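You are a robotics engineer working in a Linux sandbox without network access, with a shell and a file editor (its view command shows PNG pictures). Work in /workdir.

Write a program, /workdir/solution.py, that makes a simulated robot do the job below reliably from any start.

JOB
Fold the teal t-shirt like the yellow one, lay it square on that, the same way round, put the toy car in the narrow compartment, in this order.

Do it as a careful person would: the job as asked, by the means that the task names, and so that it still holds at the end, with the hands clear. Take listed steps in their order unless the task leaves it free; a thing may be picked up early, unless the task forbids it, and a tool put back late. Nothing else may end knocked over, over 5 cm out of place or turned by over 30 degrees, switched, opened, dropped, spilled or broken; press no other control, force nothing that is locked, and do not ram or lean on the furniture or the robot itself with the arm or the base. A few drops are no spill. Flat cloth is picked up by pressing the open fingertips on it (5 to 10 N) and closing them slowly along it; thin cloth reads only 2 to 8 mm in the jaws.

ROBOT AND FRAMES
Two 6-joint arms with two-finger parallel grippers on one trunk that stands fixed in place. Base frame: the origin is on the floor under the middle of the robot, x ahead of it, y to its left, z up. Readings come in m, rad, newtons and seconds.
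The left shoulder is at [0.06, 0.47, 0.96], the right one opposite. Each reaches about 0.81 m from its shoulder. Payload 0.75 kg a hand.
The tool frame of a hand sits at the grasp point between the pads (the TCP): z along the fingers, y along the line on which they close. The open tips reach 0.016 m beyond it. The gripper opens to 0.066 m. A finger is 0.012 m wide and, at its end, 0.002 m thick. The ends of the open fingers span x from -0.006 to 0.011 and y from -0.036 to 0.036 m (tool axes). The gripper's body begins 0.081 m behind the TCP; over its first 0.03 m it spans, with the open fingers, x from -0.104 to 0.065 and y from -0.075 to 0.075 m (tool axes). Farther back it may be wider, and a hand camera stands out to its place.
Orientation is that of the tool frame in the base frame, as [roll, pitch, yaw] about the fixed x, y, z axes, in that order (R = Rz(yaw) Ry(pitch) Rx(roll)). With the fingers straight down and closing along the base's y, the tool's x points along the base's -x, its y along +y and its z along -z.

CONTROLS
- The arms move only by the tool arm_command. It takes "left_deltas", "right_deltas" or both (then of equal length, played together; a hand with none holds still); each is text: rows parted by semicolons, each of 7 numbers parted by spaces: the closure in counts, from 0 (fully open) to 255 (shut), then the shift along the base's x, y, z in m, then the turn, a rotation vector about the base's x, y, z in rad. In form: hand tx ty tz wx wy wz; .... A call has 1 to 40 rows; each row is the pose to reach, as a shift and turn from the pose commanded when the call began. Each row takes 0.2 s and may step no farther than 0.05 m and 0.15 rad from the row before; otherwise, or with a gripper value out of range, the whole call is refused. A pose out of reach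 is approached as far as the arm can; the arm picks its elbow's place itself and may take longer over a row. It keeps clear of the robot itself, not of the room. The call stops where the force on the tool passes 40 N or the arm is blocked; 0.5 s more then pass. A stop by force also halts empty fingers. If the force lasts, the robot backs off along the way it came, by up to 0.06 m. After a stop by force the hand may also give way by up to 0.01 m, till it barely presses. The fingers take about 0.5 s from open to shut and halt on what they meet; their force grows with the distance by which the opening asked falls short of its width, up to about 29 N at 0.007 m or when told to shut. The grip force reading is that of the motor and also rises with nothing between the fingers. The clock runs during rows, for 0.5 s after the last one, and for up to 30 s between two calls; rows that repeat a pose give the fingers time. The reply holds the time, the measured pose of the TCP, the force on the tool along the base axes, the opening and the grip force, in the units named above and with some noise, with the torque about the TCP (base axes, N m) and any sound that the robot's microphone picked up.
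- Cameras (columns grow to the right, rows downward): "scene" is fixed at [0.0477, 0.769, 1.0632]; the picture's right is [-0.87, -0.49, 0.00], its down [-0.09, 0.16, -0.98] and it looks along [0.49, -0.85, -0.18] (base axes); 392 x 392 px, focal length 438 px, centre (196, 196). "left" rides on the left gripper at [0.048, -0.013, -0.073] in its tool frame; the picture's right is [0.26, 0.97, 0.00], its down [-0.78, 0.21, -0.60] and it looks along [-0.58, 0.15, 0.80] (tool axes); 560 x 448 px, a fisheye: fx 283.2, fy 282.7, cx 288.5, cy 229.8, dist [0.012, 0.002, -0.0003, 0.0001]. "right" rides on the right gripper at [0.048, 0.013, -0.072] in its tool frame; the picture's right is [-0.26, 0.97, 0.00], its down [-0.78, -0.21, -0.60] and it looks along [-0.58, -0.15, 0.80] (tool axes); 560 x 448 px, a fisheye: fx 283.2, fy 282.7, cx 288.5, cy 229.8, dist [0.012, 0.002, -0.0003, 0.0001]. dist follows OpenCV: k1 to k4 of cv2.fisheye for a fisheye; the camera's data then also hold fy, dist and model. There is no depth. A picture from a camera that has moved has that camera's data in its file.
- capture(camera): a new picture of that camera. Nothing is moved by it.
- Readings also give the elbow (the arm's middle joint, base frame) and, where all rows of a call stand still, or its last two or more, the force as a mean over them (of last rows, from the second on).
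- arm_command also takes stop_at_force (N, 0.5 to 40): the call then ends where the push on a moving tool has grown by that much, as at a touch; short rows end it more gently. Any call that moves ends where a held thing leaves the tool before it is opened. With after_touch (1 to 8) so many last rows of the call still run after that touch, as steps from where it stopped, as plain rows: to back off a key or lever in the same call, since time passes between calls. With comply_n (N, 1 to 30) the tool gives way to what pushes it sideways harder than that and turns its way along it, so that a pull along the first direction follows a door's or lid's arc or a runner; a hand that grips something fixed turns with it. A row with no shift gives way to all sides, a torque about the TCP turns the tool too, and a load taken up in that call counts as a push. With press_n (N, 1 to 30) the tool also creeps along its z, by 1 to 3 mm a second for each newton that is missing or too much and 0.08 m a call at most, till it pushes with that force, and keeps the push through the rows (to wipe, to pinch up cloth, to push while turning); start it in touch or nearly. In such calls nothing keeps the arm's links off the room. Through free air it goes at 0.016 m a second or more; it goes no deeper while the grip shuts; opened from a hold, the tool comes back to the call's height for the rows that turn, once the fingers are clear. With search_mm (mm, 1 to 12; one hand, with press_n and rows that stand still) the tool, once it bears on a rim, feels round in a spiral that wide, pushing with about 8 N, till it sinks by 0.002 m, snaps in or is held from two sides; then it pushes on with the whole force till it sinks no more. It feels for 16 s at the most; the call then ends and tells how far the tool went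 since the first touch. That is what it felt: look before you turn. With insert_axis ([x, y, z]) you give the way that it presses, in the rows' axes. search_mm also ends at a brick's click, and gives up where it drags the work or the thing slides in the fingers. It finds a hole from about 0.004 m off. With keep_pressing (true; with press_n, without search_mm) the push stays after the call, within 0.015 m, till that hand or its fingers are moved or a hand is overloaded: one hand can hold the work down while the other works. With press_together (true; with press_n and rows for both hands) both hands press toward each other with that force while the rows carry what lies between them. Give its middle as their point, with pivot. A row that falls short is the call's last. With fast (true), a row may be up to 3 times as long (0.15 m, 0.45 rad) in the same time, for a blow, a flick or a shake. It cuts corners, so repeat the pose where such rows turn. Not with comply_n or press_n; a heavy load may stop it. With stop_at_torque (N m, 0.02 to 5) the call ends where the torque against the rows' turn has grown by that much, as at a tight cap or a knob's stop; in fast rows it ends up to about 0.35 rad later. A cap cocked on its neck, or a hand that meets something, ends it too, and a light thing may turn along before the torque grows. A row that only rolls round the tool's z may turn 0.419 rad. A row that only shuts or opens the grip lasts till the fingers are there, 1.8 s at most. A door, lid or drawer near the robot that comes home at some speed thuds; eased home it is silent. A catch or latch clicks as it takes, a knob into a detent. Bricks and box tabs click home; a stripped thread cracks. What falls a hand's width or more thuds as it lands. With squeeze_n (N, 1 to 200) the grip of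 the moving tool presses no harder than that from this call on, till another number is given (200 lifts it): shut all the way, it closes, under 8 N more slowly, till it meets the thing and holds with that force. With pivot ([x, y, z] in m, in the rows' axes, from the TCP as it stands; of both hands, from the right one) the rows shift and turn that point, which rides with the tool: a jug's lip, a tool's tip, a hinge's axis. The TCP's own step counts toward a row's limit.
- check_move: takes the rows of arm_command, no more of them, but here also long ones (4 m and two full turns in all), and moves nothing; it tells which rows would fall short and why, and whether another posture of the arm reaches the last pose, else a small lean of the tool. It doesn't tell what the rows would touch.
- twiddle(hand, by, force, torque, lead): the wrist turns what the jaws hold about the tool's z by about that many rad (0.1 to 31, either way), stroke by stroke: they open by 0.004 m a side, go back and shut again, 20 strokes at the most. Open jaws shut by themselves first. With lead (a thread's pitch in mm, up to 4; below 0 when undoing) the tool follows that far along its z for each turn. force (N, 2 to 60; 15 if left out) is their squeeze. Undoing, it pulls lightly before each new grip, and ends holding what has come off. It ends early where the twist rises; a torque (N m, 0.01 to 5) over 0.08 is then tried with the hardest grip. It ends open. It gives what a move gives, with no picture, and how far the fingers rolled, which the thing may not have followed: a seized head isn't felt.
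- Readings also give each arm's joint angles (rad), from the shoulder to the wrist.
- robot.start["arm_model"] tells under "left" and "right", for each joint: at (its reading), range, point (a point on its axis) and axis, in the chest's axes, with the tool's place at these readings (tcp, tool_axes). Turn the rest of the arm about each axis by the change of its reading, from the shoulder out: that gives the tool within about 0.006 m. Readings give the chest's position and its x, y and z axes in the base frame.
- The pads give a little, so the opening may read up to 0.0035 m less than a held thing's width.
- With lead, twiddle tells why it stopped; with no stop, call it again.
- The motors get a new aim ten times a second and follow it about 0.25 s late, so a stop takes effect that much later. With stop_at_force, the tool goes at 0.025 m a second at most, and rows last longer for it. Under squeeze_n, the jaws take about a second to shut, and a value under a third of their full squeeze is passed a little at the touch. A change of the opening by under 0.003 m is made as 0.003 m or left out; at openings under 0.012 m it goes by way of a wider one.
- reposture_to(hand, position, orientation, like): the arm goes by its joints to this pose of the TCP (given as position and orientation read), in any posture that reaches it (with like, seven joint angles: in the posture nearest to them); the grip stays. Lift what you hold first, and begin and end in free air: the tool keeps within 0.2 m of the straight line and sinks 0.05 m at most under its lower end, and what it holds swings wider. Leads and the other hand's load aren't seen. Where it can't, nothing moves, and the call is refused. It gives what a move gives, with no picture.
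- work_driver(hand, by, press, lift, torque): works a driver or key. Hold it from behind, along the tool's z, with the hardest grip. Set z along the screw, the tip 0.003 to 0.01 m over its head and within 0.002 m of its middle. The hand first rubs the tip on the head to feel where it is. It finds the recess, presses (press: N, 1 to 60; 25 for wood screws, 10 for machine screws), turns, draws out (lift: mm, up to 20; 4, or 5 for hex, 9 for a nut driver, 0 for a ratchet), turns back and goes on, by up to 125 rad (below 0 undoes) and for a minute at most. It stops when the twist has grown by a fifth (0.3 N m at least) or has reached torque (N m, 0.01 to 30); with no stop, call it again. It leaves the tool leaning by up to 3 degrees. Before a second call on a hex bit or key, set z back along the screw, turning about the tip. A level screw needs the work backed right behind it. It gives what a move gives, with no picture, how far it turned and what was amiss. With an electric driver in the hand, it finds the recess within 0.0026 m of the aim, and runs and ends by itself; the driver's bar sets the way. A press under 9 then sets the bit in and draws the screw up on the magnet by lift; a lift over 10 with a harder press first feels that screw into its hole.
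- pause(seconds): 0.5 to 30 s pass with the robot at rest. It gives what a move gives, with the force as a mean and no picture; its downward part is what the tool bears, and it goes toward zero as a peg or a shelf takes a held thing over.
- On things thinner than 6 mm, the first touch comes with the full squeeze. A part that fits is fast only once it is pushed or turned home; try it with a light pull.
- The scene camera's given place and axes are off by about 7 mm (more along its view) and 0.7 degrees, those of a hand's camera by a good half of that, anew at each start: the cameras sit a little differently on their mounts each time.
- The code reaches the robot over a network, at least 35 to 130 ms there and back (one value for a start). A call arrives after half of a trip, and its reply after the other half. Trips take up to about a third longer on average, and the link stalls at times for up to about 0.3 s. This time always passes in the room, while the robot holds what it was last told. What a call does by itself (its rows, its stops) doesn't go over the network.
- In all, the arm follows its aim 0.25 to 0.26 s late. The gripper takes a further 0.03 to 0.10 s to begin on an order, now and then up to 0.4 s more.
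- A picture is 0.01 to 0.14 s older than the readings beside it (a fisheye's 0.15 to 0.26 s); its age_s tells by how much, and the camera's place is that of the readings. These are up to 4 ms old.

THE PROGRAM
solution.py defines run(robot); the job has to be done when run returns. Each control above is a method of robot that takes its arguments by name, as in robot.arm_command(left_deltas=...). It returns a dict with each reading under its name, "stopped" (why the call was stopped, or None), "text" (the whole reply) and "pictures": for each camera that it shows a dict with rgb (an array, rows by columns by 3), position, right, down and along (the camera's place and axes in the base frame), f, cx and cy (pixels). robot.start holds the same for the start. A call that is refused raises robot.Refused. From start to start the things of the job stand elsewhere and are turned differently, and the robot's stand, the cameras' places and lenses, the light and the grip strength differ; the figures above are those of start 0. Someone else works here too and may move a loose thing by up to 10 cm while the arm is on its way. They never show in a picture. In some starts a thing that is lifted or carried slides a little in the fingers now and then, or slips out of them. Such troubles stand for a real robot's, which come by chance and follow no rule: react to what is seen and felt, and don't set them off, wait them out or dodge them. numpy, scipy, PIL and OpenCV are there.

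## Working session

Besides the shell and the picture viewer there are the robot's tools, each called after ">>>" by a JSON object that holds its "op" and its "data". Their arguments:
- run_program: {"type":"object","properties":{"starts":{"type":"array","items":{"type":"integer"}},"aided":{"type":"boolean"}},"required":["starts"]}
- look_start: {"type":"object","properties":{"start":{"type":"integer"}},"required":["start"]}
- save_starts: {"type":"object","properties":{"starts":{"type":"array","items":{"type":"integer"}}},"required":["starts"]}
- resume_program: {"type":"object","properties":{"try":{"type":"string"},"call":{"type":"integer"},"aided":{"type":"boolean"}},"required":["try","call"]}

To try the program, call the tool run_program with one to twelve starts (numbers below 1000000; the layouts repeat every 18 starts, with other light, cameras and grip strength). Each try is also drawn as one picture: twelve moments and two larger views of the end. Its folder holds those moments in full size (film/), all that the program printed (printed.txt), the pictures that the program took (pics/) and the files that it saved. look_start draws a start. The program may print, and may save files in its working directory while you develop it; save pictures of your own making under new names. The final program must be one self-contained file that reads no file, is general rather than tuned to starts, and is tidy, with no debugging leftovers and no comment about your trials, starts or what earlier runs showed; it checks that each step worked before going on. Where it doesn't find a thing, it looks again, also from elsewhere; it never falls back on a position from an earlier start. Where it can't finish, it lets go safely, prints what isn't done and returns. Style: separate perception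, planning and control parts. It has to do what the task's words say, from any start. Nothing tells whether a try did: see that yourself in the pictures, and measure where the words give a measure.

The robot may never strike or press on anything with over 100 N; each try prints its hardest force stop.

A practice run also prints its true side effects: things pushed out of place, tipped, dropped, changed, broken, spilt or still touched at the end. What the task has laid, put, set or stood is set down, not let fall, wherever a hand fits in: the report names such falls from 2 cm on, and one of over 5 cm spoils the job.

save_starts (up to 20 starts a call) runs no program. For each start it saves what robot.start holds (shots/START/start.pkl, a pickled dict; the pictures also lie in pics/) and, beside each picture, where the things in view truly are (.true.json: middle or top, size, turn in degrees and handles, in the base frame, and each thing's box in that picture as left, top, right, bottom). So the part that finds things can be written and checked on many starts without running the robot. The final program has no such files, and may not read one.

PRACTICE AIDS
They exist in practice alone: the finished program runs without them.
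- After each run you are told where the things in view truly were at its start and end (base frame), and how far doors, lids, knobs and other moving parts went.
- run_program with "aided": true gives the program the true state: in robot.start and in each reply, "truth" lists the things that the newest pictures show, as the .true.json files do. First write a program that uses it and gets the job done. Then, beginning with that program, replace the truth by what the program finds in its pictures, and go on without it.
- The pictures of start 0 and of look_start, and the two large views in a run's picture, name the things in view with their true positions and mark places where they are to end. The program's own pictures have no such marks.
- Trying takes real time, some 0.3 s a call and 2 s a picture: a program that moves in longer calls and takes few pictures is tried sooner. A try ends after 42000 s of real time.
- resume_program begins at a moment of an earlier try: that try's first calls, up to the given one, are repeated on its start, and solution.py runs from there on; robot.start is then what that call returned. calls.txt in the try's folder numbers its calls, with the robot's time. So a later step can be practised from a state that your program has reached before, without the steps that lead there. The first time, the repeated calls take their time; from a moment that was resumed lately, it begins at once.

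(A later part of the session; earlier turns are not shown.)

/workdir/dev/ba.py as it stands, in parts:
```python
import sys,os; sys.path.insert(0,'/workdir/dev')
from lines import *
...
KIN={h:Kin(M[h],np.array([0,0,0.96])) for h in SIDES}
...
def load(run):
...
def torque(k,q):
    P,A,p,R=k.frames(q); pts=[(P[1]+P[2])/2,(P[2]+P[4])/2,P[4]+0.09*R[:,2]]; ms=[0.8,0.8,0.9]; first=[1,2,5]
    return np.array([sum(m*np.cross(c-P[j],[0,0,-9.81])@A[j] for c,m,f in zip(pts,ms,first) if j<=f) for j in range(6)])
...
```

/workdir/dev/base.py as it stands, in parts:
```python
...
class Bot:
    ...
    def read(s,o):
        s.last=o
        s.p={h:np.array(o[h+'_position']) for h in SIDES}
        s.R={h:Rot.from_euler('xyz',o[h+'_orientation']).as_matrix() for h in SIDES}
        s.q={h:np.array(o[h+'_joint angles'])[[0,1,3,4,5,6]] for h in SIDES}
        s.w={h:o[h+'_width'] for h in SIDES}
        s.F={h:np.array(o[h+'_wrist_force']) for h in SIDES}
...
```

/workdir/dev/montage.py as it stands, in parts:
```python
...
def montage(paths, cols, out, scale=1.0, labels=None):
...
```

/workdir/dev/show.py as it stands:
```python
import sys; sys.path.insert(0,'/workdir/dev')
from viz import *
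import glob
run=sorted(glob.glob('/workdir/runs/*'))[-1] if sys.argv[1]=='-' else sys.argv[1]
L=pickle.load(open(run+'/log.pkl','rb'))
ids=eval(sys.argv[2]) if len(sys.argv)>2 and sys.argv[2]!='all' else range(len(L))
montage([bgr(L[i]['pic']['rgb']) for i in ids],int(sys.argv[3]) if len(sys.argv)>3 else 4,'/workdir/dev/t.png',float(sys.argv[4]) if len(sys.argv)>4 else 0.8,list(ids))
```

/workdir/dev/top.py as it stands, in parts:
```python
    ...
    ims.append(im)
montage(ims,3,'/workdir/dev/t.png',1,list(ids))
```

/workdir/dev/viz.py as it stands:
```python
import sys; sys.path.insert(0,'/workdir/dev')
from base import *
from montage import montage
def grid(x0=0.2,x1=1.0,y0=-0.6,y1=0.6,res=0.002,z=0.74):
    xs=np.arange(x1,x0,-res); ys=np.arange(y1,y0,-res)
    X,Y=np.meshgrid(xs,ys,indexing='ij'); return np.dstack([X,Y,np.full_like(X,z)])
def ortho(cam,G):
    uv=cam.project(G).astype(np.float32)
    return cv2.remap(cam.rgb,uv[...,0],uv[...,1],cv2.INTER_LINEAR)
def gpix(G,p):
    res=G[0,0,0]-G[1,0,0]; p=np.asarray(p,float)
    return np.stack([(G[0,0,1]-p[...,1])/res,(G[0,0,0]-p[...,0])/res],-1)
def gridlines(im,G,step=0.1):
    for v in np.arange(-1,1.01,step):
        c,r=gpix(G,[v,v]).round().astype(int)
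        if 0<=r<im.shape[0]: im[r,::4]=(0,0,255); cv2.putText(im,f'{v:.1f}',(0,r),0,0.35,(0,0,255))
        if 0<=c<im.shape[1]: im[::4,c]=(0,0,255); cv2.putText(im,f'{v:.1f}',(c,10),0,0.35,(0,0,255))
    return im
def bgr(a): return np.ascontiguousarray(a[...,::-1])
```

>>> {"op": "run_program", "data": {"starts": [0,5,9], "aided": true}}

```text
start 0: the program ran to its end; ended at 154 s after 115 calls; force stops 0; side effects: none; picture: runs/012_start0/film.png
truly, at the start (base frame, m): teal t-shirt middle [0.573, 0.34, 0.762], its own corners (two of the hem, then the upper outer ends) [[0.488, 0.322, 0.742], [0.578, 0.256, 0.741], [0.635, 0.278, 0.741], [0.464, 0.392, 0.741]], the middle of its top edge [0.634, 0.346, 0.742], 26% lying open; toy car middle [0.475, -0.253, 0.759], turned 115.0 degrees
truly, at the end (base frame, m): teal t-shirt middle [0.573, 0.34, 0.762], its own corners (two of the hem, then the upper outer ends) [[0.488, 0.322, 0.742], [0.578, 0.256, 0.741], [0.635, 0.278, 0.741], [0.464, 0.392, 0.741]], the middle of its top edge [0.634, 0.346, 0.742], 26% lying open; toy car middle [0.475, -0.253, 0.759], turned 115.0 degrees; narrow compartment top [0.601, -0.318, 0.77], turned -82.0 degrees; spare roller sleeve middle [0.563, -0.495, 0.77], turned 90.0 degrees; small glue bottle middle [0.485, -0.52, 0.793], turned -90.0 degrees; spare roller sleeve middle [0.563, -0.558, 0.77], turned 90.0 degrees; small glue bottle middle [0.485, -0.592, 0.793], turned -70.0 degrees; spare roller sleeve middle [0.563, -0.621, 0.77], turned 90.0 degrees; pink gift box middle [0.721, -0.301, 0.774], turned -82.0 degrees; round paste brush middle [0.396, -0.554, 0.757], turned 0.0 degrees; red nozzle cap middle [0.5, -0.66, 0.751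], turned 90.0 degrees; spare roller sleeve middle [0.563, -0.684, 0.77], turned 90.0 degrees; red nozzle cap middle [0.455, -0.66, 0.751], turned 90.0 degrees; folded yellow t-shirt middle [0.754, -0.296, 0.774], turned -82.0 degrees; folded white t-shirt middle [0.754, -0.293, 0.754], turned -82.0 degrees; round paste brush middle [0.396, -0.728, 0.757], turned 0.0 degrees

start 5: the program ran to its end; ended at 166 s after 115 calls; force stops 0; side effects: none; picture: runs/012_start5/film.png
truly, at the start (base frame, m): teal t-shirt middle [0.473, 0.407, 0.762], its own corners (two of the hem, then the upper outer ends) [[0.391, 0.378, 0.742], [0.49, 0.324, 0.741], [0.543, 0.353, 0.741], [0.358, 0.444, 0.741]], the middle of its top edge [0.533, 0.42, 0.742], 25% lying open; toy car middle [0.296, -0.196, 0.759], turned -85.0 degrees; narrow compartment top [0.411, -0.063, 0.77], turned -106.0 degrees; pink gift box middle [0.529, -0.096, 0.774], turned -106.0 degrees; folded yellow t-shirt middle [0.56, -0.104, 0.774], turned -106.0 degrees; folded white t-shirt middle [0.558, -0.105, 0.754], turned -106.0 degrees; spare roller sleeve middle [0.463, -0.395, 0.77], turned 90.0 degrees; small glue bottle middle [0.385, -0.42, 0.793], turned -90.0 degrees
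truly, at the end (base frame, m): teal t-shirt middle [0.473, 0.407, 0.762], its own corners (two of the hem, then the upper outer ends) [[0.391, 0.378, 0.742], [0.49, 0.324, 0.741], [0.543, 0.353, 0.741], [0.358, 0.444, 0.741]], the middle of its top edge [0.533, 0.42, 0.742], 25% lying open; toy car middle [0.296, -0.196, 0.759], turned -85.0 degrees; narrow compartment top [0.411, -0.063, 0.77], turned -106.0 degrees; spare roller sleeve middle [0.463, -0.458, 0.77], turned 90.0 degrees; spare roller sleeve middle [0.463, -0.395, 0.77], turned 90.0 degrees; spare roller sleeve middle [0.463, -0.521, 0.77], turned 90.0 degrees; spare roller sleeve middle [0.463, -0.584, 0.77], turned 90.0 degrees; small glue bottle middle [0.385, -0.42, 0.793], turned -90.0 degrees; small glue bottle middle [0.385, -0.492, 0.793], turned -70.0 degrees; red nozzle cap middle [0.4, -0.56, 0.751], turned 90.0 degrees; red nozzle cap middle [0.355, -0.56, 0.751], turned 90.0 degrees; leaflet middle [0.774, -0.645, 0.873], turned -90.0 degrees; folded yellow t-shirt middle [0.56, -0.104, 0.774], turned -106.0 degrees; folded white t-shirt middle [0.558, -0.105, 0.754], turned -106.0 degrees; pink gift box middle [0.529, -0.096, 0.774], turned -106.0 degrees; pink lid middle [0.765, 0.39, 0.765], turned 2.0 degrees

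start 9: the program ran to its end; ended at 154 s after 115 calls; force stops 0; side effects: none; picture: runs/012_start9/film.png
truly, at the start (base frame, m): teal t-shirt middle [0.551, 0.259, 0.762], its own corners (two of the hem, then the upper outer ends) [[0.465, 0.259, 0.742], [0.539, 0.175, 0.741], [0.599, 0.184, 0.741], [0.456, 0.332, 0.741]], the middle of its top edge [0.612, 0.251, 0.742], 25% lying open; toy car middle [0.353, -0.347, 0.759], turned -115.0 degrees; narrow compartment top [0.503, -0.328, 0.77], turned -66.0 degrees; pink gift box middle [0.614, -0.278, 0.774], turned -66.0 degrees; folded yellow t-shirt middle [0.643, -0.263, 0.774], turned -66.0 degrees; folded white t-shirt middle [0.642, -0.263, 0.754], turned -66.0 degrees; spare roller sleeve middle [0.513, -0.545, 0.77], turned 90.0 degrees; small glue bottle middle [0.435, -0.57, 0.793], turned -90.0 degrees; spare roller sleeve middle [0.513, -0.608, 0.77], turned 90.0 degrees; round paste brush middle [0.346, -0.604, 0.757], turned 0.0 degrees; small glue bottle middle [0.435, -0.642, 0.793], turned -70.0 degrees
truly, at the end (base frame, m): teal t-shirt middle [0.551, 0.259, 0.762], its own corners (two of the hem, then the upper outer ends) [[0.465, 0.259, 0.742], [0.539, 0.175, 0.741], [0.599, 0.184, 0.741], [0.456, 0.332, 0.741]], the middle of its top edge [0.612, 0.251, 0.742], 25% lying open; toy car middle [0.353, -0.347, 0.759], turned -115.0 degrees; narrow compartment top [0.503, -0.328, 0.77], turned -66.0 degrees; spare roller sleeve middle [0.513, -0.545, 0.77], turned 90.0 degrees; spare roller sleeve middle [0.513, -0.608, 0.77], turned 90.0 degrees; small glue bottle middle [0.435, -0.57, 0.793], turned -90.0 degrees; pink gift box middle [0.614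, -0.278, 0.774], turned -66.0 degrees; folded yellow t-shirt middle [0.643, -0.263, 0.774], turned -66.0 degrees; folded white t-shirt middle [0.642, -0.263, 0.754], turned -66.0 degrees; small glue bottle middle [0.435, -0.642, 0.793], turned -70.0 degrees; spare roller sleeve middle [0.513, -0.671, 0.77], turned 90.0 degrees; round paste brush middle [0.346, -0.604, 0.757], turned 0.0 degrees; spare roller sleeve middle [0.513, -0.734, 0.77], turned 90.0 degrees; red nozzle cap middle [0.45, -0.71, 0.751], turned 90.0 degrees; red nozzle cap middle [0.405, -0.71, 0.751], turned 90.0 degrees; round paste brush middle [0.346, -0.778, 0.757], turned 0.0 degrees
```

```bash
cd /workdir; head -30 runs/012_start0/log.txt | cut -c1-200; cat > dev/fric.py <<'E'
import sys; sys.path.insert(0,'/workdir/dev')
from ba import *
import matplotlib; matplotlib.use('Agg'); import matplotlib.pyplot as plt
fig,ax=plt.subplots(4,6,figsize=(18,11))
for n,(s,h) in enumerate(((0,'left'),(0,'right'),(5,'left'),(9,'right'))):
    D=[d for d in pickle.load(open(f'runs/012_start{s}/fric.pkl','rb')) if d[0]==h]
    c=np.array([d[1] for d in D]); r=np.array([d[2] for d in D]); tau=np.array([torque(KIN[h],q) for q in r])
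    for j in range(6):
        x=np.degrees(c[1:,j]-r[:-1,j]); y=np.degrees(c[1:,j]-r[1:,j])
        ax[n,j].scatter(np.clip(x,-4,4),y,c=tau[1:,j],s=10); ax[n,j].grid(); ax[n,j].set_title(f'{s} {h} q{j+1}')
plt.tight_layout(); plt.savefig('dev/t.png',dpi=80)
E
python3 dev/fric.py
```

```text
time_s: 0.9
left_position: [0.4005, 0.2977, 0.988]
left_orientation: [3.126, -0.028, 3.142]
left_wrist_force: [13.4, -7.5, 3.6]
left_ft_torque: [0.06, 0.19, 0.02]
left_width: 0.0659
left_finger_force: 0.0
left_joint angles: [0.468, 0.12, 0.0, 1.663, 0.0, 1.393, 0.468]
left_elbow: [0.145, 0.4268, 1.251]
right_position: [0.2684, -0.1099, 1.0806]
right_orientation: [-3.131, -0.007, -3.14]
right_wrist_force: [-0.6, -1.8, -1.4]
right_ft_torque: [0.17, -0.04, 0.03]
right_width: 0.0659
right_finger_force: 0.0
right_joint angles: [1.045, 0.211, 0.0, 1.227, 0.002, 1.716, 1.044]
right_elbow: [0.1209, -0.3649, 1.2411]
chest position: [-0.0001, 0.0, 0.9602]
chest axes: [[1.0, 0.0, 0.0], [0.0, 1.0, 0.0], [0.0, 0.0, 1.0]]
time_s: 2.4
left_position: [0.4007, 0.298, 0.9879]
left_orientation: [3.126, -0.028, 3.142]
left_wrist_force: [11.4, -6.4, 0.8]
left_ft_torque: [-0.1, -0.08, 0.05]
left_width: 0.0659
left_finger_force: 0.1
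left_joint angles: [0.468, 0.12, 0.0, 1.663, 0.0, 1.393, 0.468]
left_elbow: [0.145, 0.4268, 1.251]
right_position: [0.3999, -0.2983, 0.9872]
right_orientation: [-3.123, -0.035, 3.14]Traceback (most recent call last):
  File "/workdir/dev/fric.py", line 3, in <module>
    import matplotlib; matplotlib.use('Agg'); import matplotlib.pyplot as plt
    ^^^^^^^^^^^^^^^^^
ModuleNotFoundError: No module named 'matplotlib'
```

```bash
cd /workdir; cat > dev/fric.py <<'E'
import sys; sys.path.insert(0,'/workdir/dev')
from ba import *
ims=[]
for n,(s,h) in enumerate(((0,'left'),(0,'right'),(5,'left'),(9,'right'))):
    D=[d for d in pickle.load(open(f'runs/012_start{s}/fric.pkl','rb')) if d[0]==h]
    c=np.array([d[1] for d in D]); r=np.array([d[2] for d in D]); tau=np.array([torque(KIN[h],q) for q in r])
    for j in range(6):
        x=np.degrees(c[1:,j]-r[:-1,j]); y=np.degrees(c[1:,j]-r[1:,j]); im=np.full((240,240,3),255,np.uint8)
        for v in range(-4,5): im[:,120+v*28]=220 if v else 100
        for v in range(-2,3): im[120+v*50]=220 if v else 100
        t=(tau[1:,j]-tau[:,j].min())/(np.ptp(tau[:,j])+1e-6)
        for a,b_,k in zip(x,y,t): cv2.circle(im,(int(120+np.clip(a,-4,4)*28),int(120-b_*50)),2,(int(255*(1-k)),0,int(255*k)),-1)
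        ims.append(im)
        big=np.abs(x)>3
        A=np.c_[np.sign(x),np.ones(len(x)),tau[1:,j],np.sign(x)*tau[1:,j]][big]; co=np.linalg.lstsq(A,y[big],rcond=1e-3)[0]
        print(s,h,j,co.round(3),'res',np.std(A@co-y[big]).round(3),'tau',tau[:,j].min().round(2),tau[:,j].max().round(2))
montage(ims,6,'/workdir/dev/t.png',1,list(range(24)))
E
python3 dev/fric.py
```

```text
0 left 0 [ 0.23  -0.022  0.     0.   ] res 0.094 tau 0.0 0.0
0 left 1 [ 0.134 -0.514 -0.114  0.138] res 0.175 tau 3.13 9.84
0 left 2 [-2.577  4.039 -1.097  0.783] res 0.406 tau 3.53 4.19
0 left 3 [ 0.138 -0.054 -1.724  0.1  ] res 0.277 tau -0.34 0.35
0 left 4 [-0.032 -0.408  1.872  1.873] res 0.277 tau -0.02 0.53
0 left 5 [0.314 0.125 0.    0.   ] res 0.378 tau -0.0 0.0
0 right 0 [ 0.208 -0.046  0.     0.   ] res 0.147 tau 0.0 0.0
0 right 1 [ 0.762 -0.074 -0.151  0.043] res 0.147 tau 0.65 9.48
0 right 2 [-1.561 -0.468  0.023  0.526] res 0.24 tau 3.47 4.24
0 right 3 [ 0.134 -0.006 -0.91  -0.396] res 0.142 tau -0.46 0.43
0 right 4 [ 0.133  0.11  -0.849  0.656] res 0.205 tau -0.03 0.46
0 right 5 [ 0.346 -0.054  0.    -0.   ] res 0.212 tau -0.0 0.0
5 left 0 [ 0.198 -0.013  0.     0.   ] res 0.15 tau 0.0 0.0
5 left 1 [ 0.855 -0.191 -0.159  0.036] res 0.184 tau 3.1 9.83
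5 left 2 [ 2.141  1.529 -0.495 -0.453] res 0.34 tau 3.53 4.19
5 left 3 [ 0.24  -0.067 -0.339  0.04 ] res 0.171 tau -0.34 0.35
5 left 4 [ 0.357 -0.098  0.185 -0.557] res 0.278 tau -0.01 0.53
5 left 5 [0.319 0.009 0.    0.   ] res 0.265 tau -0.0 0.0
9 right 0 [ 0.159 -0.033  0.     0.   ] res 0.258 tau 0.0 0.0
9 right 1 [ 0.16  -0.432 -0.119  0.131] res 0.184 tau 0.67 9.48
9 right 2 [ 2.703 -3.67   0.8   -0.502] res 0.429 tau 3.48 4.24
9 right 3 [ 0.235 -0.014 -1.039  0.015] res 0.205 tau -0.46 0.43
9 right 4 [ 0.387 -0.136  0.243 -0.121] res 0.255 tau -0.03 0.46
9 right 5 [ 0.184 -0.015  0.    -0.   ] res 0.296 tau -0.0 0.0
```

View /workdir/dev/t.png

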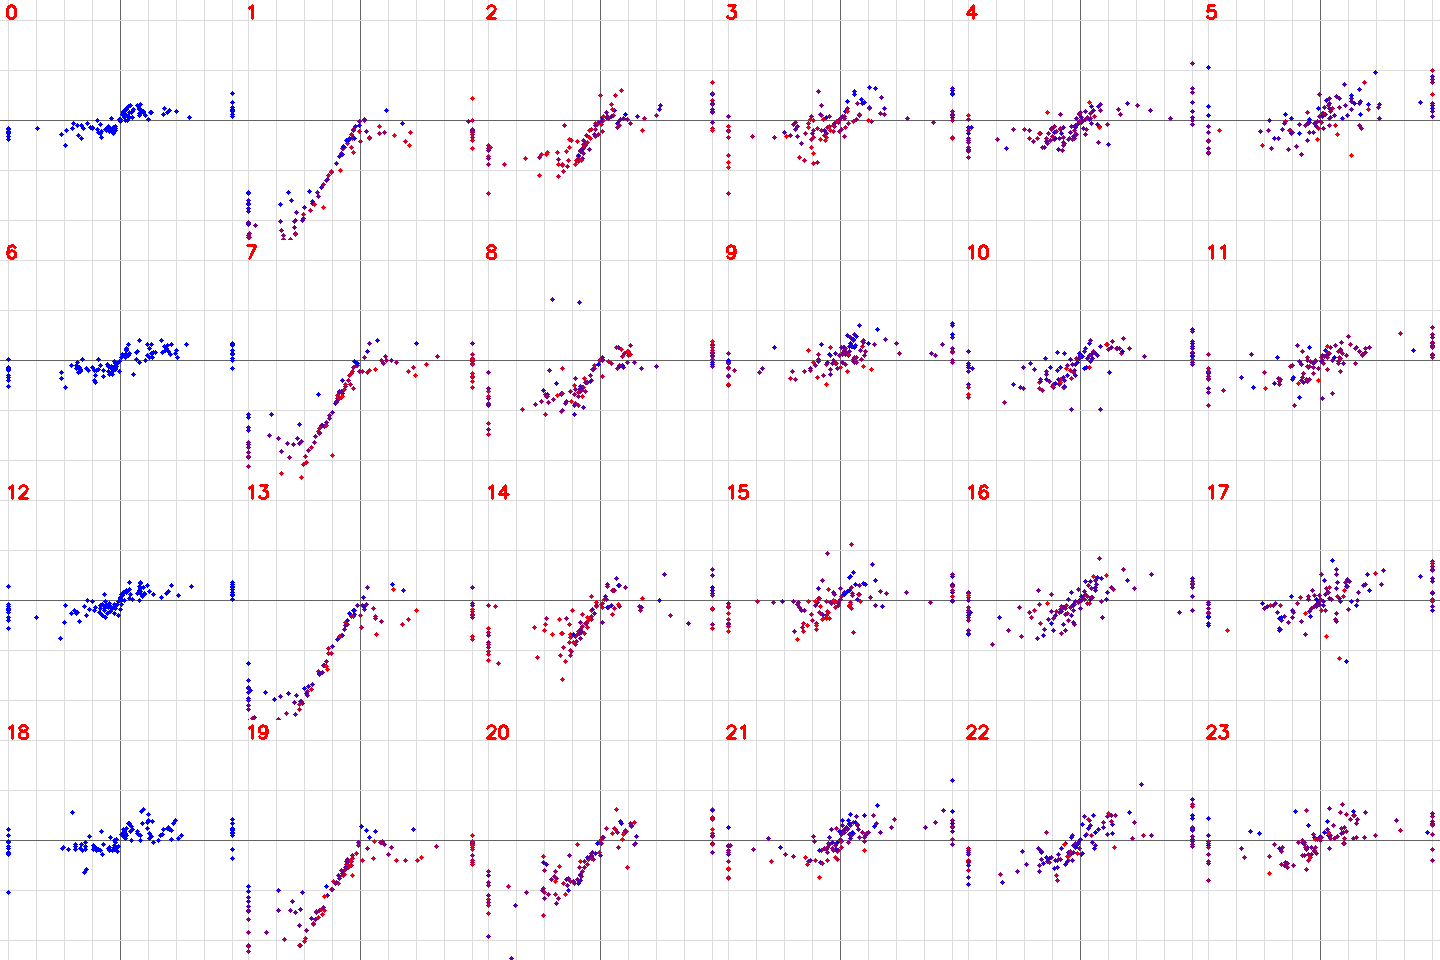

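```bash
mkdir -p /workdir/src; cd /workdir; cat > src/a_geometry.py <<'E'
"""Fold the teal t-shirt, lay it on the yellow one and put the toy car in the narrow compartment."""
import itertools
from collections import namedtuple

import cv2
import numpy as np
from scipy import ndimage
from scipy.optimize import least_squares, minimize
from scipy.spatial.transform import Rotation

# =====================================================================================
# Geometry
# =====================================================================================

HANDS = ("left", "right")
TABLE_Z = 0.74
TIP = 0.016                     # the fingertips lie this far beyond the TCP
FULL_OPENING = 0.066
UP = np.array([0.0, 0.0, 1.0])
FINGERS_DOWN = np.diag([-1.0, 1.0, -1.0])
rad = np.radians

Pose = namedtuple("Pose", "tip R")      # the point between the fingertips and the tool's axes


class Failure(Exception):
    """A step that could not be done."""


def unit(v):
    v = np.asarray(v, float)
    return v / max(np.linalg.norm(v), 1e-12)


def rot(w):
    return cv2.Rodrigues(np.asarray(w, float).reshape(3, 1))[0]


def rotvec(R):
    return Rotation.from_matrix(R).as_rotvec()


def nearest_rotation(M):
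    u, _, v = np.linalg.svd(M)
    return u @ v


def wrap(angle):
    return (angle + np.pi) % (2 * np.pi) - np.pi


def heading(v):
    return float(np.arctan2(v[1], v[0]))


def along(angle):
    return np.array([np.cos(angle), np.sin(angle)])


def perp(v):
    return np.array([-v[1], v[0]])


def dist(a, b):
    return float(np.linalg.norm(np.asarray(a, float) - b))


def above(xy, height):
    return np.array([xy[0], xy[1], TABLE_Z + height])


def tool_axes(yaw, lean=0.0, toward=None):
    """Fingers down with the camera on the side `yaw`, the tips then swung by `lean` to `toward`."""
    toward = yaw if toward is None else toward
    return rot(lean * np.array([np.sin(toward), -np.cos(toward), 0.0])) @ rot(UP * yaw) @ FINGERS_DOWN


def between(a, b, t):
    return Pose(a.tip + t * (b.tip - a.tip), rot(t * rotvec(b.R @ a.R.T)) @ a.R)


class Arm:
    """Kinematics of one arm, and the errors between its readings and its true pose."""

    LINK_MASSES = (0.8, 0.8, 0.9)

    def __init__(self, model, chest):
        real = [0, 1, 3, 4, 5, 6]
        self.q0 = np.array(model["at"])[real]
        self.limits = np.array(model["range"])[real]
        self.points = np.array(model["point"])[real] + chest
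        self.axes = np.array([unit(a) for a in np.array(model["axis"])[real]])
        self.p0 = np.array(model["tcp"]) + chest
        self.R0 = nearest_rotation(np.array(model["tool_axes"]).T)
        self.shoulder = self.points[1]
        upper = self.points[2] - self.points[1]
        self.lengths = (np.linalg.norm(upper), dist(self.points[4], self.points[2]),
                        dist(self.p0, self.points[4]))
        self.sign = np.sign(self.axes[0, 2])
        self.bend = np.arctan2(upper[:2] @ along(self.sign * self.q0[0]), upper[2]) - self.q0[1]
        self.limits[2, 0] = self.bend + 0.1
        self.errors = np.zeros(18)      # joint offsets, joint sags, camera turn, camera shift

    def frames(self, q):
        """Points on the joints' axes, these axes, and the TCP's place and axes."""
        R, t, points, axes = np.eye(3), np.zeros(3), [], []
        for point, axis, angle in zip(self.points, self.axes, q - self.q0):
            points.append(R @ point + t)
            axes.append(R @ axis)
            turn = rot(axis * angle)
            t, R = R @ (point - turn @ point) + t, R @ turn
        return np.array(points), np.array(axes), R @ self.p0 + t, R @ self.R0

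    def forward(self, q):
        p, R = self.frames(q)[2:]
        return Pose(p + TIP * R[:, 2], R)

    def inverse(self, pose):
        l1, l2, l3 = self.lengths
        z = pose.R[:, 2]
        wrist = pose.tip - (l3 + TIP) * z - self.shoulder
        swing, reach = heading(wrist), np.linalg.norm(wrist)
        if not 0.05 < reach < l1 + l2:
            return None
        upper = (np.arctan2(np.hypot(*wrist[:2]), wrist[2])
                 - np.arccos((l1 ** 2 + reach ** 2 - l2 ** 2) / (2 * l1 * reach)))
        lower = upper + np.pi - np.arccos((l1 ** 2 + l2 ** 2 - reach ** 2) / (2 * l1 * l2))
        side = np.append(perp(along(swing)), 0.0)
        forearm = np.append(along(swing) * np.sin(lower), np.cos(lower))
        hinge = unit(np.cross(forearm, z))
        return np.array([
            self.sign * swing, upper - self.bend, lower - upper + self.bend,
            self.sign * np.arctan2(np.cross(side, hinge) @ forearm, side @ hinge),
            np.arccos(np.clip(forearm @ z, -1, 1)),
            self.sign * np.arctan2(np.cross(hinge, pose.R[:, 1]) @ z, hinge @ pose.R[:, 1])])

    def margin(self, pose):
        """The angle by which the nearest joint stays off its limit; below zero if out of reach."""
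        q = self.inverse(pose)
        if q is None:
            return -1.0
        return float(min((q - self.limits[:, 0]).min(), (self.limits[:, 1] - q).min(), q[4] - 0.1))

    def gravity_torque(self, q):
        points, axes, _, R = self.frames(q)
        centres = [(points[1] + points[2]) / 2, (points[2] + points[4]) / 2, points[4] + 0.09 * R[:, 2]]
        torque = np.zeros(6)
        for centre, mass, last in zip(centres, self.LINK_MASSES, (1, 2, 5)):
            moments = np.cross(centre - points[:last + 1], -9.81 * mass * UP)
            torque[:last + 1] += (moments * axes[:last + 1]).sum(1)
        return torque

    def joint_error(self, q):
        return self.errors[:6] + self.errors[6:12] * self.gravity_torque(q)

    def true_pose(self, read):
        q = self.inverse(read)
        return read if q is None else self.forward(q + self.joint_error(q))

    def bearing(self, point):
        return heading(np.asarray(point)[:2] - self.shoulder[:2])

    def radius(self, point):
        return dist(np.asarray(point)[:2], self.shoulder[:2])


class Camera:
    """A picture with the place and the lens of its camera."""

    def __init__(self, picture):
        self.rgb = picture["rgb"]
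        self.p = np.array(picture["position"], float)
        self.R = nearest_rotation(np.array([picture["right"], picture["down"], picture["along"]]).T)
        self.focal = np.array([picture["f"], picture.get("fy", picture["f"])])
        self.centre = np.array([picture["cx"], picture["cy"]])
        self.k = np.array(picture["dist"]) if "dist" in picture else None

    def stretch(self, angle):
        a2 = angle * angle
        return 1 + a2 * (self.k[0] + a2 * (self.k[1] + a2 * (self.k[2] + a2 * self.k[3])))

    def project(self, points):
        local = (np.asarray(points, float) - self.p) @ self.R
        if self.k is None:
            return local[..., :2] / np.maximum(local[..., 2:], 1e-6) * self.focal + self.centre
        off_axis = np.hypot(local[..., 0], local[..., 1])
        angle = np.arctan2(off_axis, local[..., 2])
        scale = angle * self.stretch(angle) / np.maximum(off_axis, 1e-9)
        return local[..., :2] * scale[..., None] * self.focal + self.centre

    def own_rays(self, pixels):
        m = (np.asarray(pixels, float) - self.centre) / self.focal
        bent = np.maximum(np.linalg.norm(m, axis=-1), 1e-9)
        angle = np.arctan(bent)
        if self.k is not None:
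            for _ in range(6):
                angle = bent / self.stretch(angle)
        return np.concatenate([m * (np.sin(angle) / bent)[..., None], np.cos(angle)[..., None]], -1)

    def rays(self, pixels):
        return self.own_rays(pixels) @ self.R.T

    def on_plane(self, pixels, z):
        d = self.rays(pixels)
        return self.p + d * ((z - self.p[2]) / d[..., 2])[..., None]
E
cat > src/c_control.py <<'E'
# =====================================================================================
# Control
# =====================================================================================

ROW_SHIFT, ROW_TURN, ROWS_PER_CALL = 0.048, 0.145, 40
SHUT = 0.0


class Slipped(Failure):
    """What a hand held has left its fingers."""


class Body:
    """Moves the hands in true coordinates, and keeps the newest readings."""

    def __init__(self, robot, model=None):
        self.robot = robot
        chest = np.array(robot.start["chest position"])
        model = model or robot.start["arm_model"]
        self.arms = {h: Arm(model[h], chest) for h in HANDS}
        self.take(robot.start)
        self.opening = {h: self.width[h] if self.width[h] > 0.012 else SHUT for h in HANDS}
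        self.holding = {h: False for h in HANDS}
        self.sent, self.aim, self.lag = {}, {}, {}
        for hand in HANDS:
            self.restart(hand)

    def take(self, reply):
        self.reply, self.read, self.width, self.grip_force = reply, {}, {}, {}
        for hand in HANDS:
            R = Rotation.from_euler("xyz", reply[hand + "_orientation"]).as_matrix()
            self.read[hand] = Pose(np.array(reply[hand + "_position"]) + TIP * R[:, 2], R)
            self.width[hand] = reply[hand + "_width"]
            self.grip_force[hand] = reply[hand + "_finger_force"]

    def restart(self, hand):
        """Go on from the measured pose, which the robot takes as its command after a stop."""
        self.sent[hand], self.aim[hand] = self.read[hand], self.pose(hand)
        self.lag[hand] = np.zeros(6)

    def pose(self, hand):
        return self.arms[hand].true_pose(self.read[hand])

    def commands(self, hand, path):
        """The poses to command for a true path: joint errors and friction are allowed for."""
        arm, lag, poses = self.arms[hand], self.lag[hand], []
        before = arm.inverse(self.aim[hand])
        for pose in path:
            q = arm.inverse(pose)
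            if q is None:
                raise Failure(f"the {hand} arm does not reach {np.round(pose.tip, 2)}")
            step = q - (q if before is None else before)
            lifting = np.array([0.004, 0.0042 * abs(arm.gravity_torque(q)[1]), 0.014, 0.004, 0.005, 0.005])
            lowering = np.array([0.004, 0.0, 0.002, 0.004, 0.003, 0.005])
            lag = np.clip(lag + 4 * step, -lifting, lowering)
            poses.append((arm.forward(q - arm.joint_error(q) + lag), lag))
            before = q
        return poses

    def play(self, paths, openings=None):
        """Run equally long true paths, one for each hand named, with an opening for each pose."""
        count = len(next(iter(paths.values())))
        openings = {h: (openings or {}).get(h, [self.opening[h]] * count) for h in paths}
        done, stops = 0, 0
        while done < count:
            rest = {h: paths[h][done:] for h in paths}
            commands = {h: self.commands(h, rest[h]) for h in paths}
            rows, index = {h: [] for h in paths}, []
            last = dict(self.sent)
            for i in range(count - done):
                parts = max(rows_needed(last[h], commands[h][i][0]) for h in paths)
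                if index and len(index) + parts > ROWS_PER_CALL:
                    break
                for h in paths:
                    rows[h] += [(between(last[h], commands[h][i][0], (k + 1) / parts), openings[h][done + i])
                                for k in range(parts)]
                    last[h] = commands[h][i][0]
                index += [i] * parts
            reply = self.robot.arm_command(**{h + "_deltas": row_text(self.sent[h], rows[h]) for h in paths})
            self.take(reply)
            reached = index[-1]
            if reply["stopped"]:
                reached = index[min(stop_row(reply["stopped"], len(index)), len(index)) - 1]
            for h in paths:
                self.sent[h], self.lag[h] = commands[h][reached]
                self.aim[h], self.opening[h] = rest[h][reached], openings[h][done + reached]
            trace(self, paths)
            if not reply["stopped"]:
                done += reached + 1
                continue
            for h in paths:
                self.restart(h)
            self.check_holds()
            stops += 1
            if stops > 3:
                raise Failure("an arm is blocked: " + reply["stopped"])
            done += reached
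        self.check_holds()

    def check_holds(self):
        lost = [h for h in HANDS if self.holding[h] and self.width[h] < EMPTY_WIDTH]
        for hand in lost:
            self.holding[hand] = False
        if lost:
            raise Slipped(f"the {' and the '.join(lost)} hand lost its hold")

    def move(self, step=0.028, turn=0.1, opening=None, **ways):
        """Move the hands named along straight lines through their poses, leg by leg together."""
        ways = {h: [way] if isinstance(way, Pose) else list(way) for h, way in ways.items()}
        paths, at = {h: [] for h in ways}, dict(self.aim)
        for leg in zip(*ways.values()):
            ends = dict(zip(ways, leg))
            count = max(rows_needed(at[h], ends[h], step, turn) for h in ways)
            for h in ways:
                paths[h] += [between(at[h], ends[h], (i + 1) / count) for i in range(count)]
            at.update(ends)
        self.play(paths, None if opening is None else {h: [opening] * len(paths[h]) for h in ways})

    def travel(self, opening=None, **ends):
        """Move the hands named to their poses by turning each joint evenly."""
        spans = {}
        for h, end in ends.items():
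            spans[h] = self.arms[h].inverse(self.aim[h]), self.arms[h].inverse(end)
            if spans[h][0] is None or self.arms[h].margin(end) < 0:
                raise Failure(f"the {h} arm does not reach {np.round(end.tip, 2)}")
        count = 1
        for h, (a, b) in spans.items():
            coarse = [self.arms[h].forward(a + (b - a) * t) for t in np.linspace(0, 1, 7)]
            count = max(count, max(rows_needed(p, q, 0.04 / 6, 0.125 / 6) for p, q in zip(coarse, coarse[1:])))
        paths = {h: [self.arms[h].forward(a + (b - a) * (i + 1) / count) for i in range(count)]
                 for h, (a, b) in spans.items()}
        self.play(paths, None if opening is None else {h: [opening] * count for h in ends})

    def set_opening(self, hands, opening, rows=1):
        """Open or shut the fingers where they are."""
        paths = {h: [Pose(self.aim[h].tip + UP * 0.0002 * (i % 2 - 1), self.aim[h].R) for i in range(rows + 1)]
                 for h in hands}
        ramps = {h: list(np.linspace(self.opening[h], opening, rows + 1)[1:]) + [opening] for h in hands}
        for hand in hands:
            self.holding[hand] = False
        self.play(paths, ramps)


EMPTY_WIDTH = 0.0007


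def rows_needed(a, b, shift=ROW_SHIFT, turn=ROW_TURN):
    travel = max(dist(a.tip, b.tip), dist(tcp(a), tcp(b)))
    return int(max(np.ceil(travel / shift), np.ceil(np.linalg.norm(rotvec(b.R @ a.R.T)) / turn), 1))


def tcp(pose):
    return pose.tip - TIP * pose.R[:, 2]


def row_text(origin, rows):
    lines = []
    for pose, opening in rows:
        closure = int(round(255 * np.clip(1 - opening / FULL_OPENING, 0, 1)))
        change = np.r_[tcp(pose) - tcp(origin), rotvec(pose.R @ origin.R.T)]
        lines.append(f"{closure} " + " ".join(f"{x:.5f}" for x in change))
    return "; ".join(lines)


def stop_row(text, default):
    words = str(text).split()
    numbers = [b for a, b in zip(words, words[1:]) if a == "row" and b.rstrip(":;,").isdigit()]
    return int(numbers[0].rstrip(":;,")) if numbers else default
E
grep -h "stopped\|STOP" runs/*/log.txt runs/*/printed.txt | cut -c1-400 | sort | uniq | head
```

```text
  t=66.2 (1s) left p=[0.6001 0.049  0.8039] e=[  0.1  -1.  -16.1] eR=[-0.1  0.1 -0.1] w=0.0657 gf=0.1 F=[-9.2  7.7 -0.9] stopped in row 2 (left hand): the force on the tool passed its limit at 40 N (the readings are from after the stop); the commanded pose is now the measured one stops so far: 1, the hardest at 40 N stopped in row 2 (left hand): the force on the tool passed its limit at 40 N (the 
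  t=85.4 (44s) left p=[0.4811 0.3781 0.7773] e=[11.1  8.1  2.3] eR=[0.9 1.5 0.7] w=0.0 gf=22.6 F=[ 3.6 -0.7  1. ] stopped in row 22 (left hand): the held thing left the tool; the commanded pose is now the measured one stopped in row 22 (left hand): the held thing left the tool; the commanded pose is now the measured one
  t=85.4 (44s) right p=[ 0.4916 -0.0509  0.7936] e=[ 21.6 -10.9  18.6] eR=[ 1.9 -3.7 -1. ] w=0.0019 gf=12.7 F=[-14.1 -13.8   0. ] stopped in row 22 (left hand): the held thing left the tool; the commanded pose is now the measured one stopped in row 22 (left hand): the held thing left the tool; the commanded pose is now the measured one
STOP 85.4 stopped in row 22 (left hand): the held thing left the tool; the commanded pose 
['stopped', 'text', 'time_s', 'left_position', 'left_orientation', 'left_wrist_force', 'left_ft_torque', 'left_width', 'left_finger_force', 'left_joint angles', 'left_elbow', 'right_position', 'right_orientation', 'right_wrist_force', 'right_ft_torque', 'right_width', 'right_finger_force', 'right_joint angles', 'right_elbow', 'chest position', 'chest axes', 'taken', 'truth', 'pictures', 'arm_model
['stopped', 'text', 'time_s', 'left_position', 'left_orientation', 'left_wrist_force', 'left_ft_torque', 'left_width', 'left_finger_force', 'left_joint angles', 'left_elbow', 'right_position', 'right_orientation', 'right_wrist_force', 'right_ft_torque', 'right_width', 'right_finger_force', 'right_joint angles', 'right_elbow', 'chest position', 'chest axes', 'truth', 'pictures', 'arm_model']
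chest axes: [[1.0, 0.0, 0.0], [0.0, 1.0, 0.0], [0.0, 0.0, 1.0]] [] ['stopped', 'text', 'time_s', 'left_position', 'left_orientation', 'left_wrist_force', 'left_ft_torque', 'left_width', 'left_finger_force', 'left_joint angles', 'left_elbow', 'right_position', 'right_orientation', 'right_wrist_force', 'right_ft_torque', 'right_width', 'right_finger_force', 'right_joint angles', 'right_elbow', "left
{'stopped': None, 'text': 'right hand would fall short: row 7, 8, 9, 10 (row 7: joint 5 at its end (1 is at the shoulder); short by 0.026 m and 0.035 rad; no clear posture reaches the last pose from here)', 'right hand would fall short': 'row 7, 8, 9, 10 (row 7: joint 5 at its end (1 is at the shoulder); short by 0.026 m and 0.035 rad; no clear posture reaches the last pose from here)', 'truth': [
```

```bash
cd /workdir; cat runs/004_start0/solution.py; python3 dev/show.py runs/004_start0 all 6 0.5; cat dev/montage.py
```

```text
import sys; sys.path.insert(0,'/workdir/dev')
from base import *
def run(robot):
    np.set_printoptions(suppress=True,linewidth=200)
    b=Bot(robot); d=np.radians
    for h,sg in (('left',1),('right',-1)):
        S=b.kin[h].S
        home=(np.array([0.3,sg*0.4,1.05]),tool_R(0))
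        o='right' if h=='left' else 'left'
        b.jmove(o,[0.25,-sg*0.45,1.05],tool_R(0))
        V=[((0.35,0.30,1.15),0,0,0),((0.35,0.30,1.15),0,0,255),((0.42,0.20,1.10),-30,0,255),((0.45,0.3,1.0),0,-15,255),((0.5,0.3,1.12),-90,10,255),
           ((0.6,0.2,1.1),-150,25,255),((0.55,0.35,1.1),130,25,255),((0.45,0.45,1.0),60,0,255),((0.4,0.1,0.9),20,0,255),((0.5,0.15,0.85),-60,10,0),((0.55,0.0,0.9),0,30,0),((0.35,0.25,0.9),0,0,0)]
        for p,yaw,lean,g in V:
            p=np.array(p)*[1,sg,1]; az=np.arctan2(p[1]-S[1],p[0]-S[0])
            R=tool_R(d(yaw*sg),d(lean),az)
            if b.kin[h].margin(p,R)<=0: print('skip',p); continue
            b.jmove(h,p,R,g); b.shot(h,True)
        if h=='left':
            for p,yaw,lean in (((0.40,0.15),0,0),((0.5,0.1),45,0),((0.6,0.05),-38,25)):
                az=np.arctan2(p[1]-S[1],p[0]-S[0]); R=tool_R(d(yaw),d(lean),az)
                b.move(h,([*p,0.82],R,0)); b.move(h,([*p,0.775],))
                b.shot(h,True)
                b.send({h:[(*b.cmd[h],0)]*10},press_n=7)
                b.shot(h,True)
                b.move(h,([*p,0.82],))
        b.jmove(h,*home)
import sys, cv2, numpy as np
def montage(paths, cols, out, scale=1.0, labels=None):
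    ims=[]
    for i,p in enumerate(paths):
        im=cv2.imread(p) if isinstance(p,str) else p
        im=cv2.resize(im,None,fx=scale,fy=scale,interpolation=cv2.INTER_AREA)
        if labels: cv2.putText(im,str(labels[i]),(5,18),0,0.6,(0,0,255),2)
        ims.append(im)
    H=max(i.shape[0] for i in ims); W=max(i.shape[1] for i in ims)
    rows=(len(ims)+cols-1)//cols
    M=np.zeros((rows*H,cols*W,3),np.uint8)
    for i,im in enumerate(ims):
        r,c=divmod(i,cols); M[r*H:r*H+im.shape[0],c*W:c*W+im.shape[1]]=im
    cv2.imwrite(out,M)
if __name__=='__main__':
    montage(sys.argv[4:],int(sys.argv[2]),sys.argv[1],float(sys.argv[3]),[p.split('/')[-1][:12] for p in sys.argv[4:]])
```

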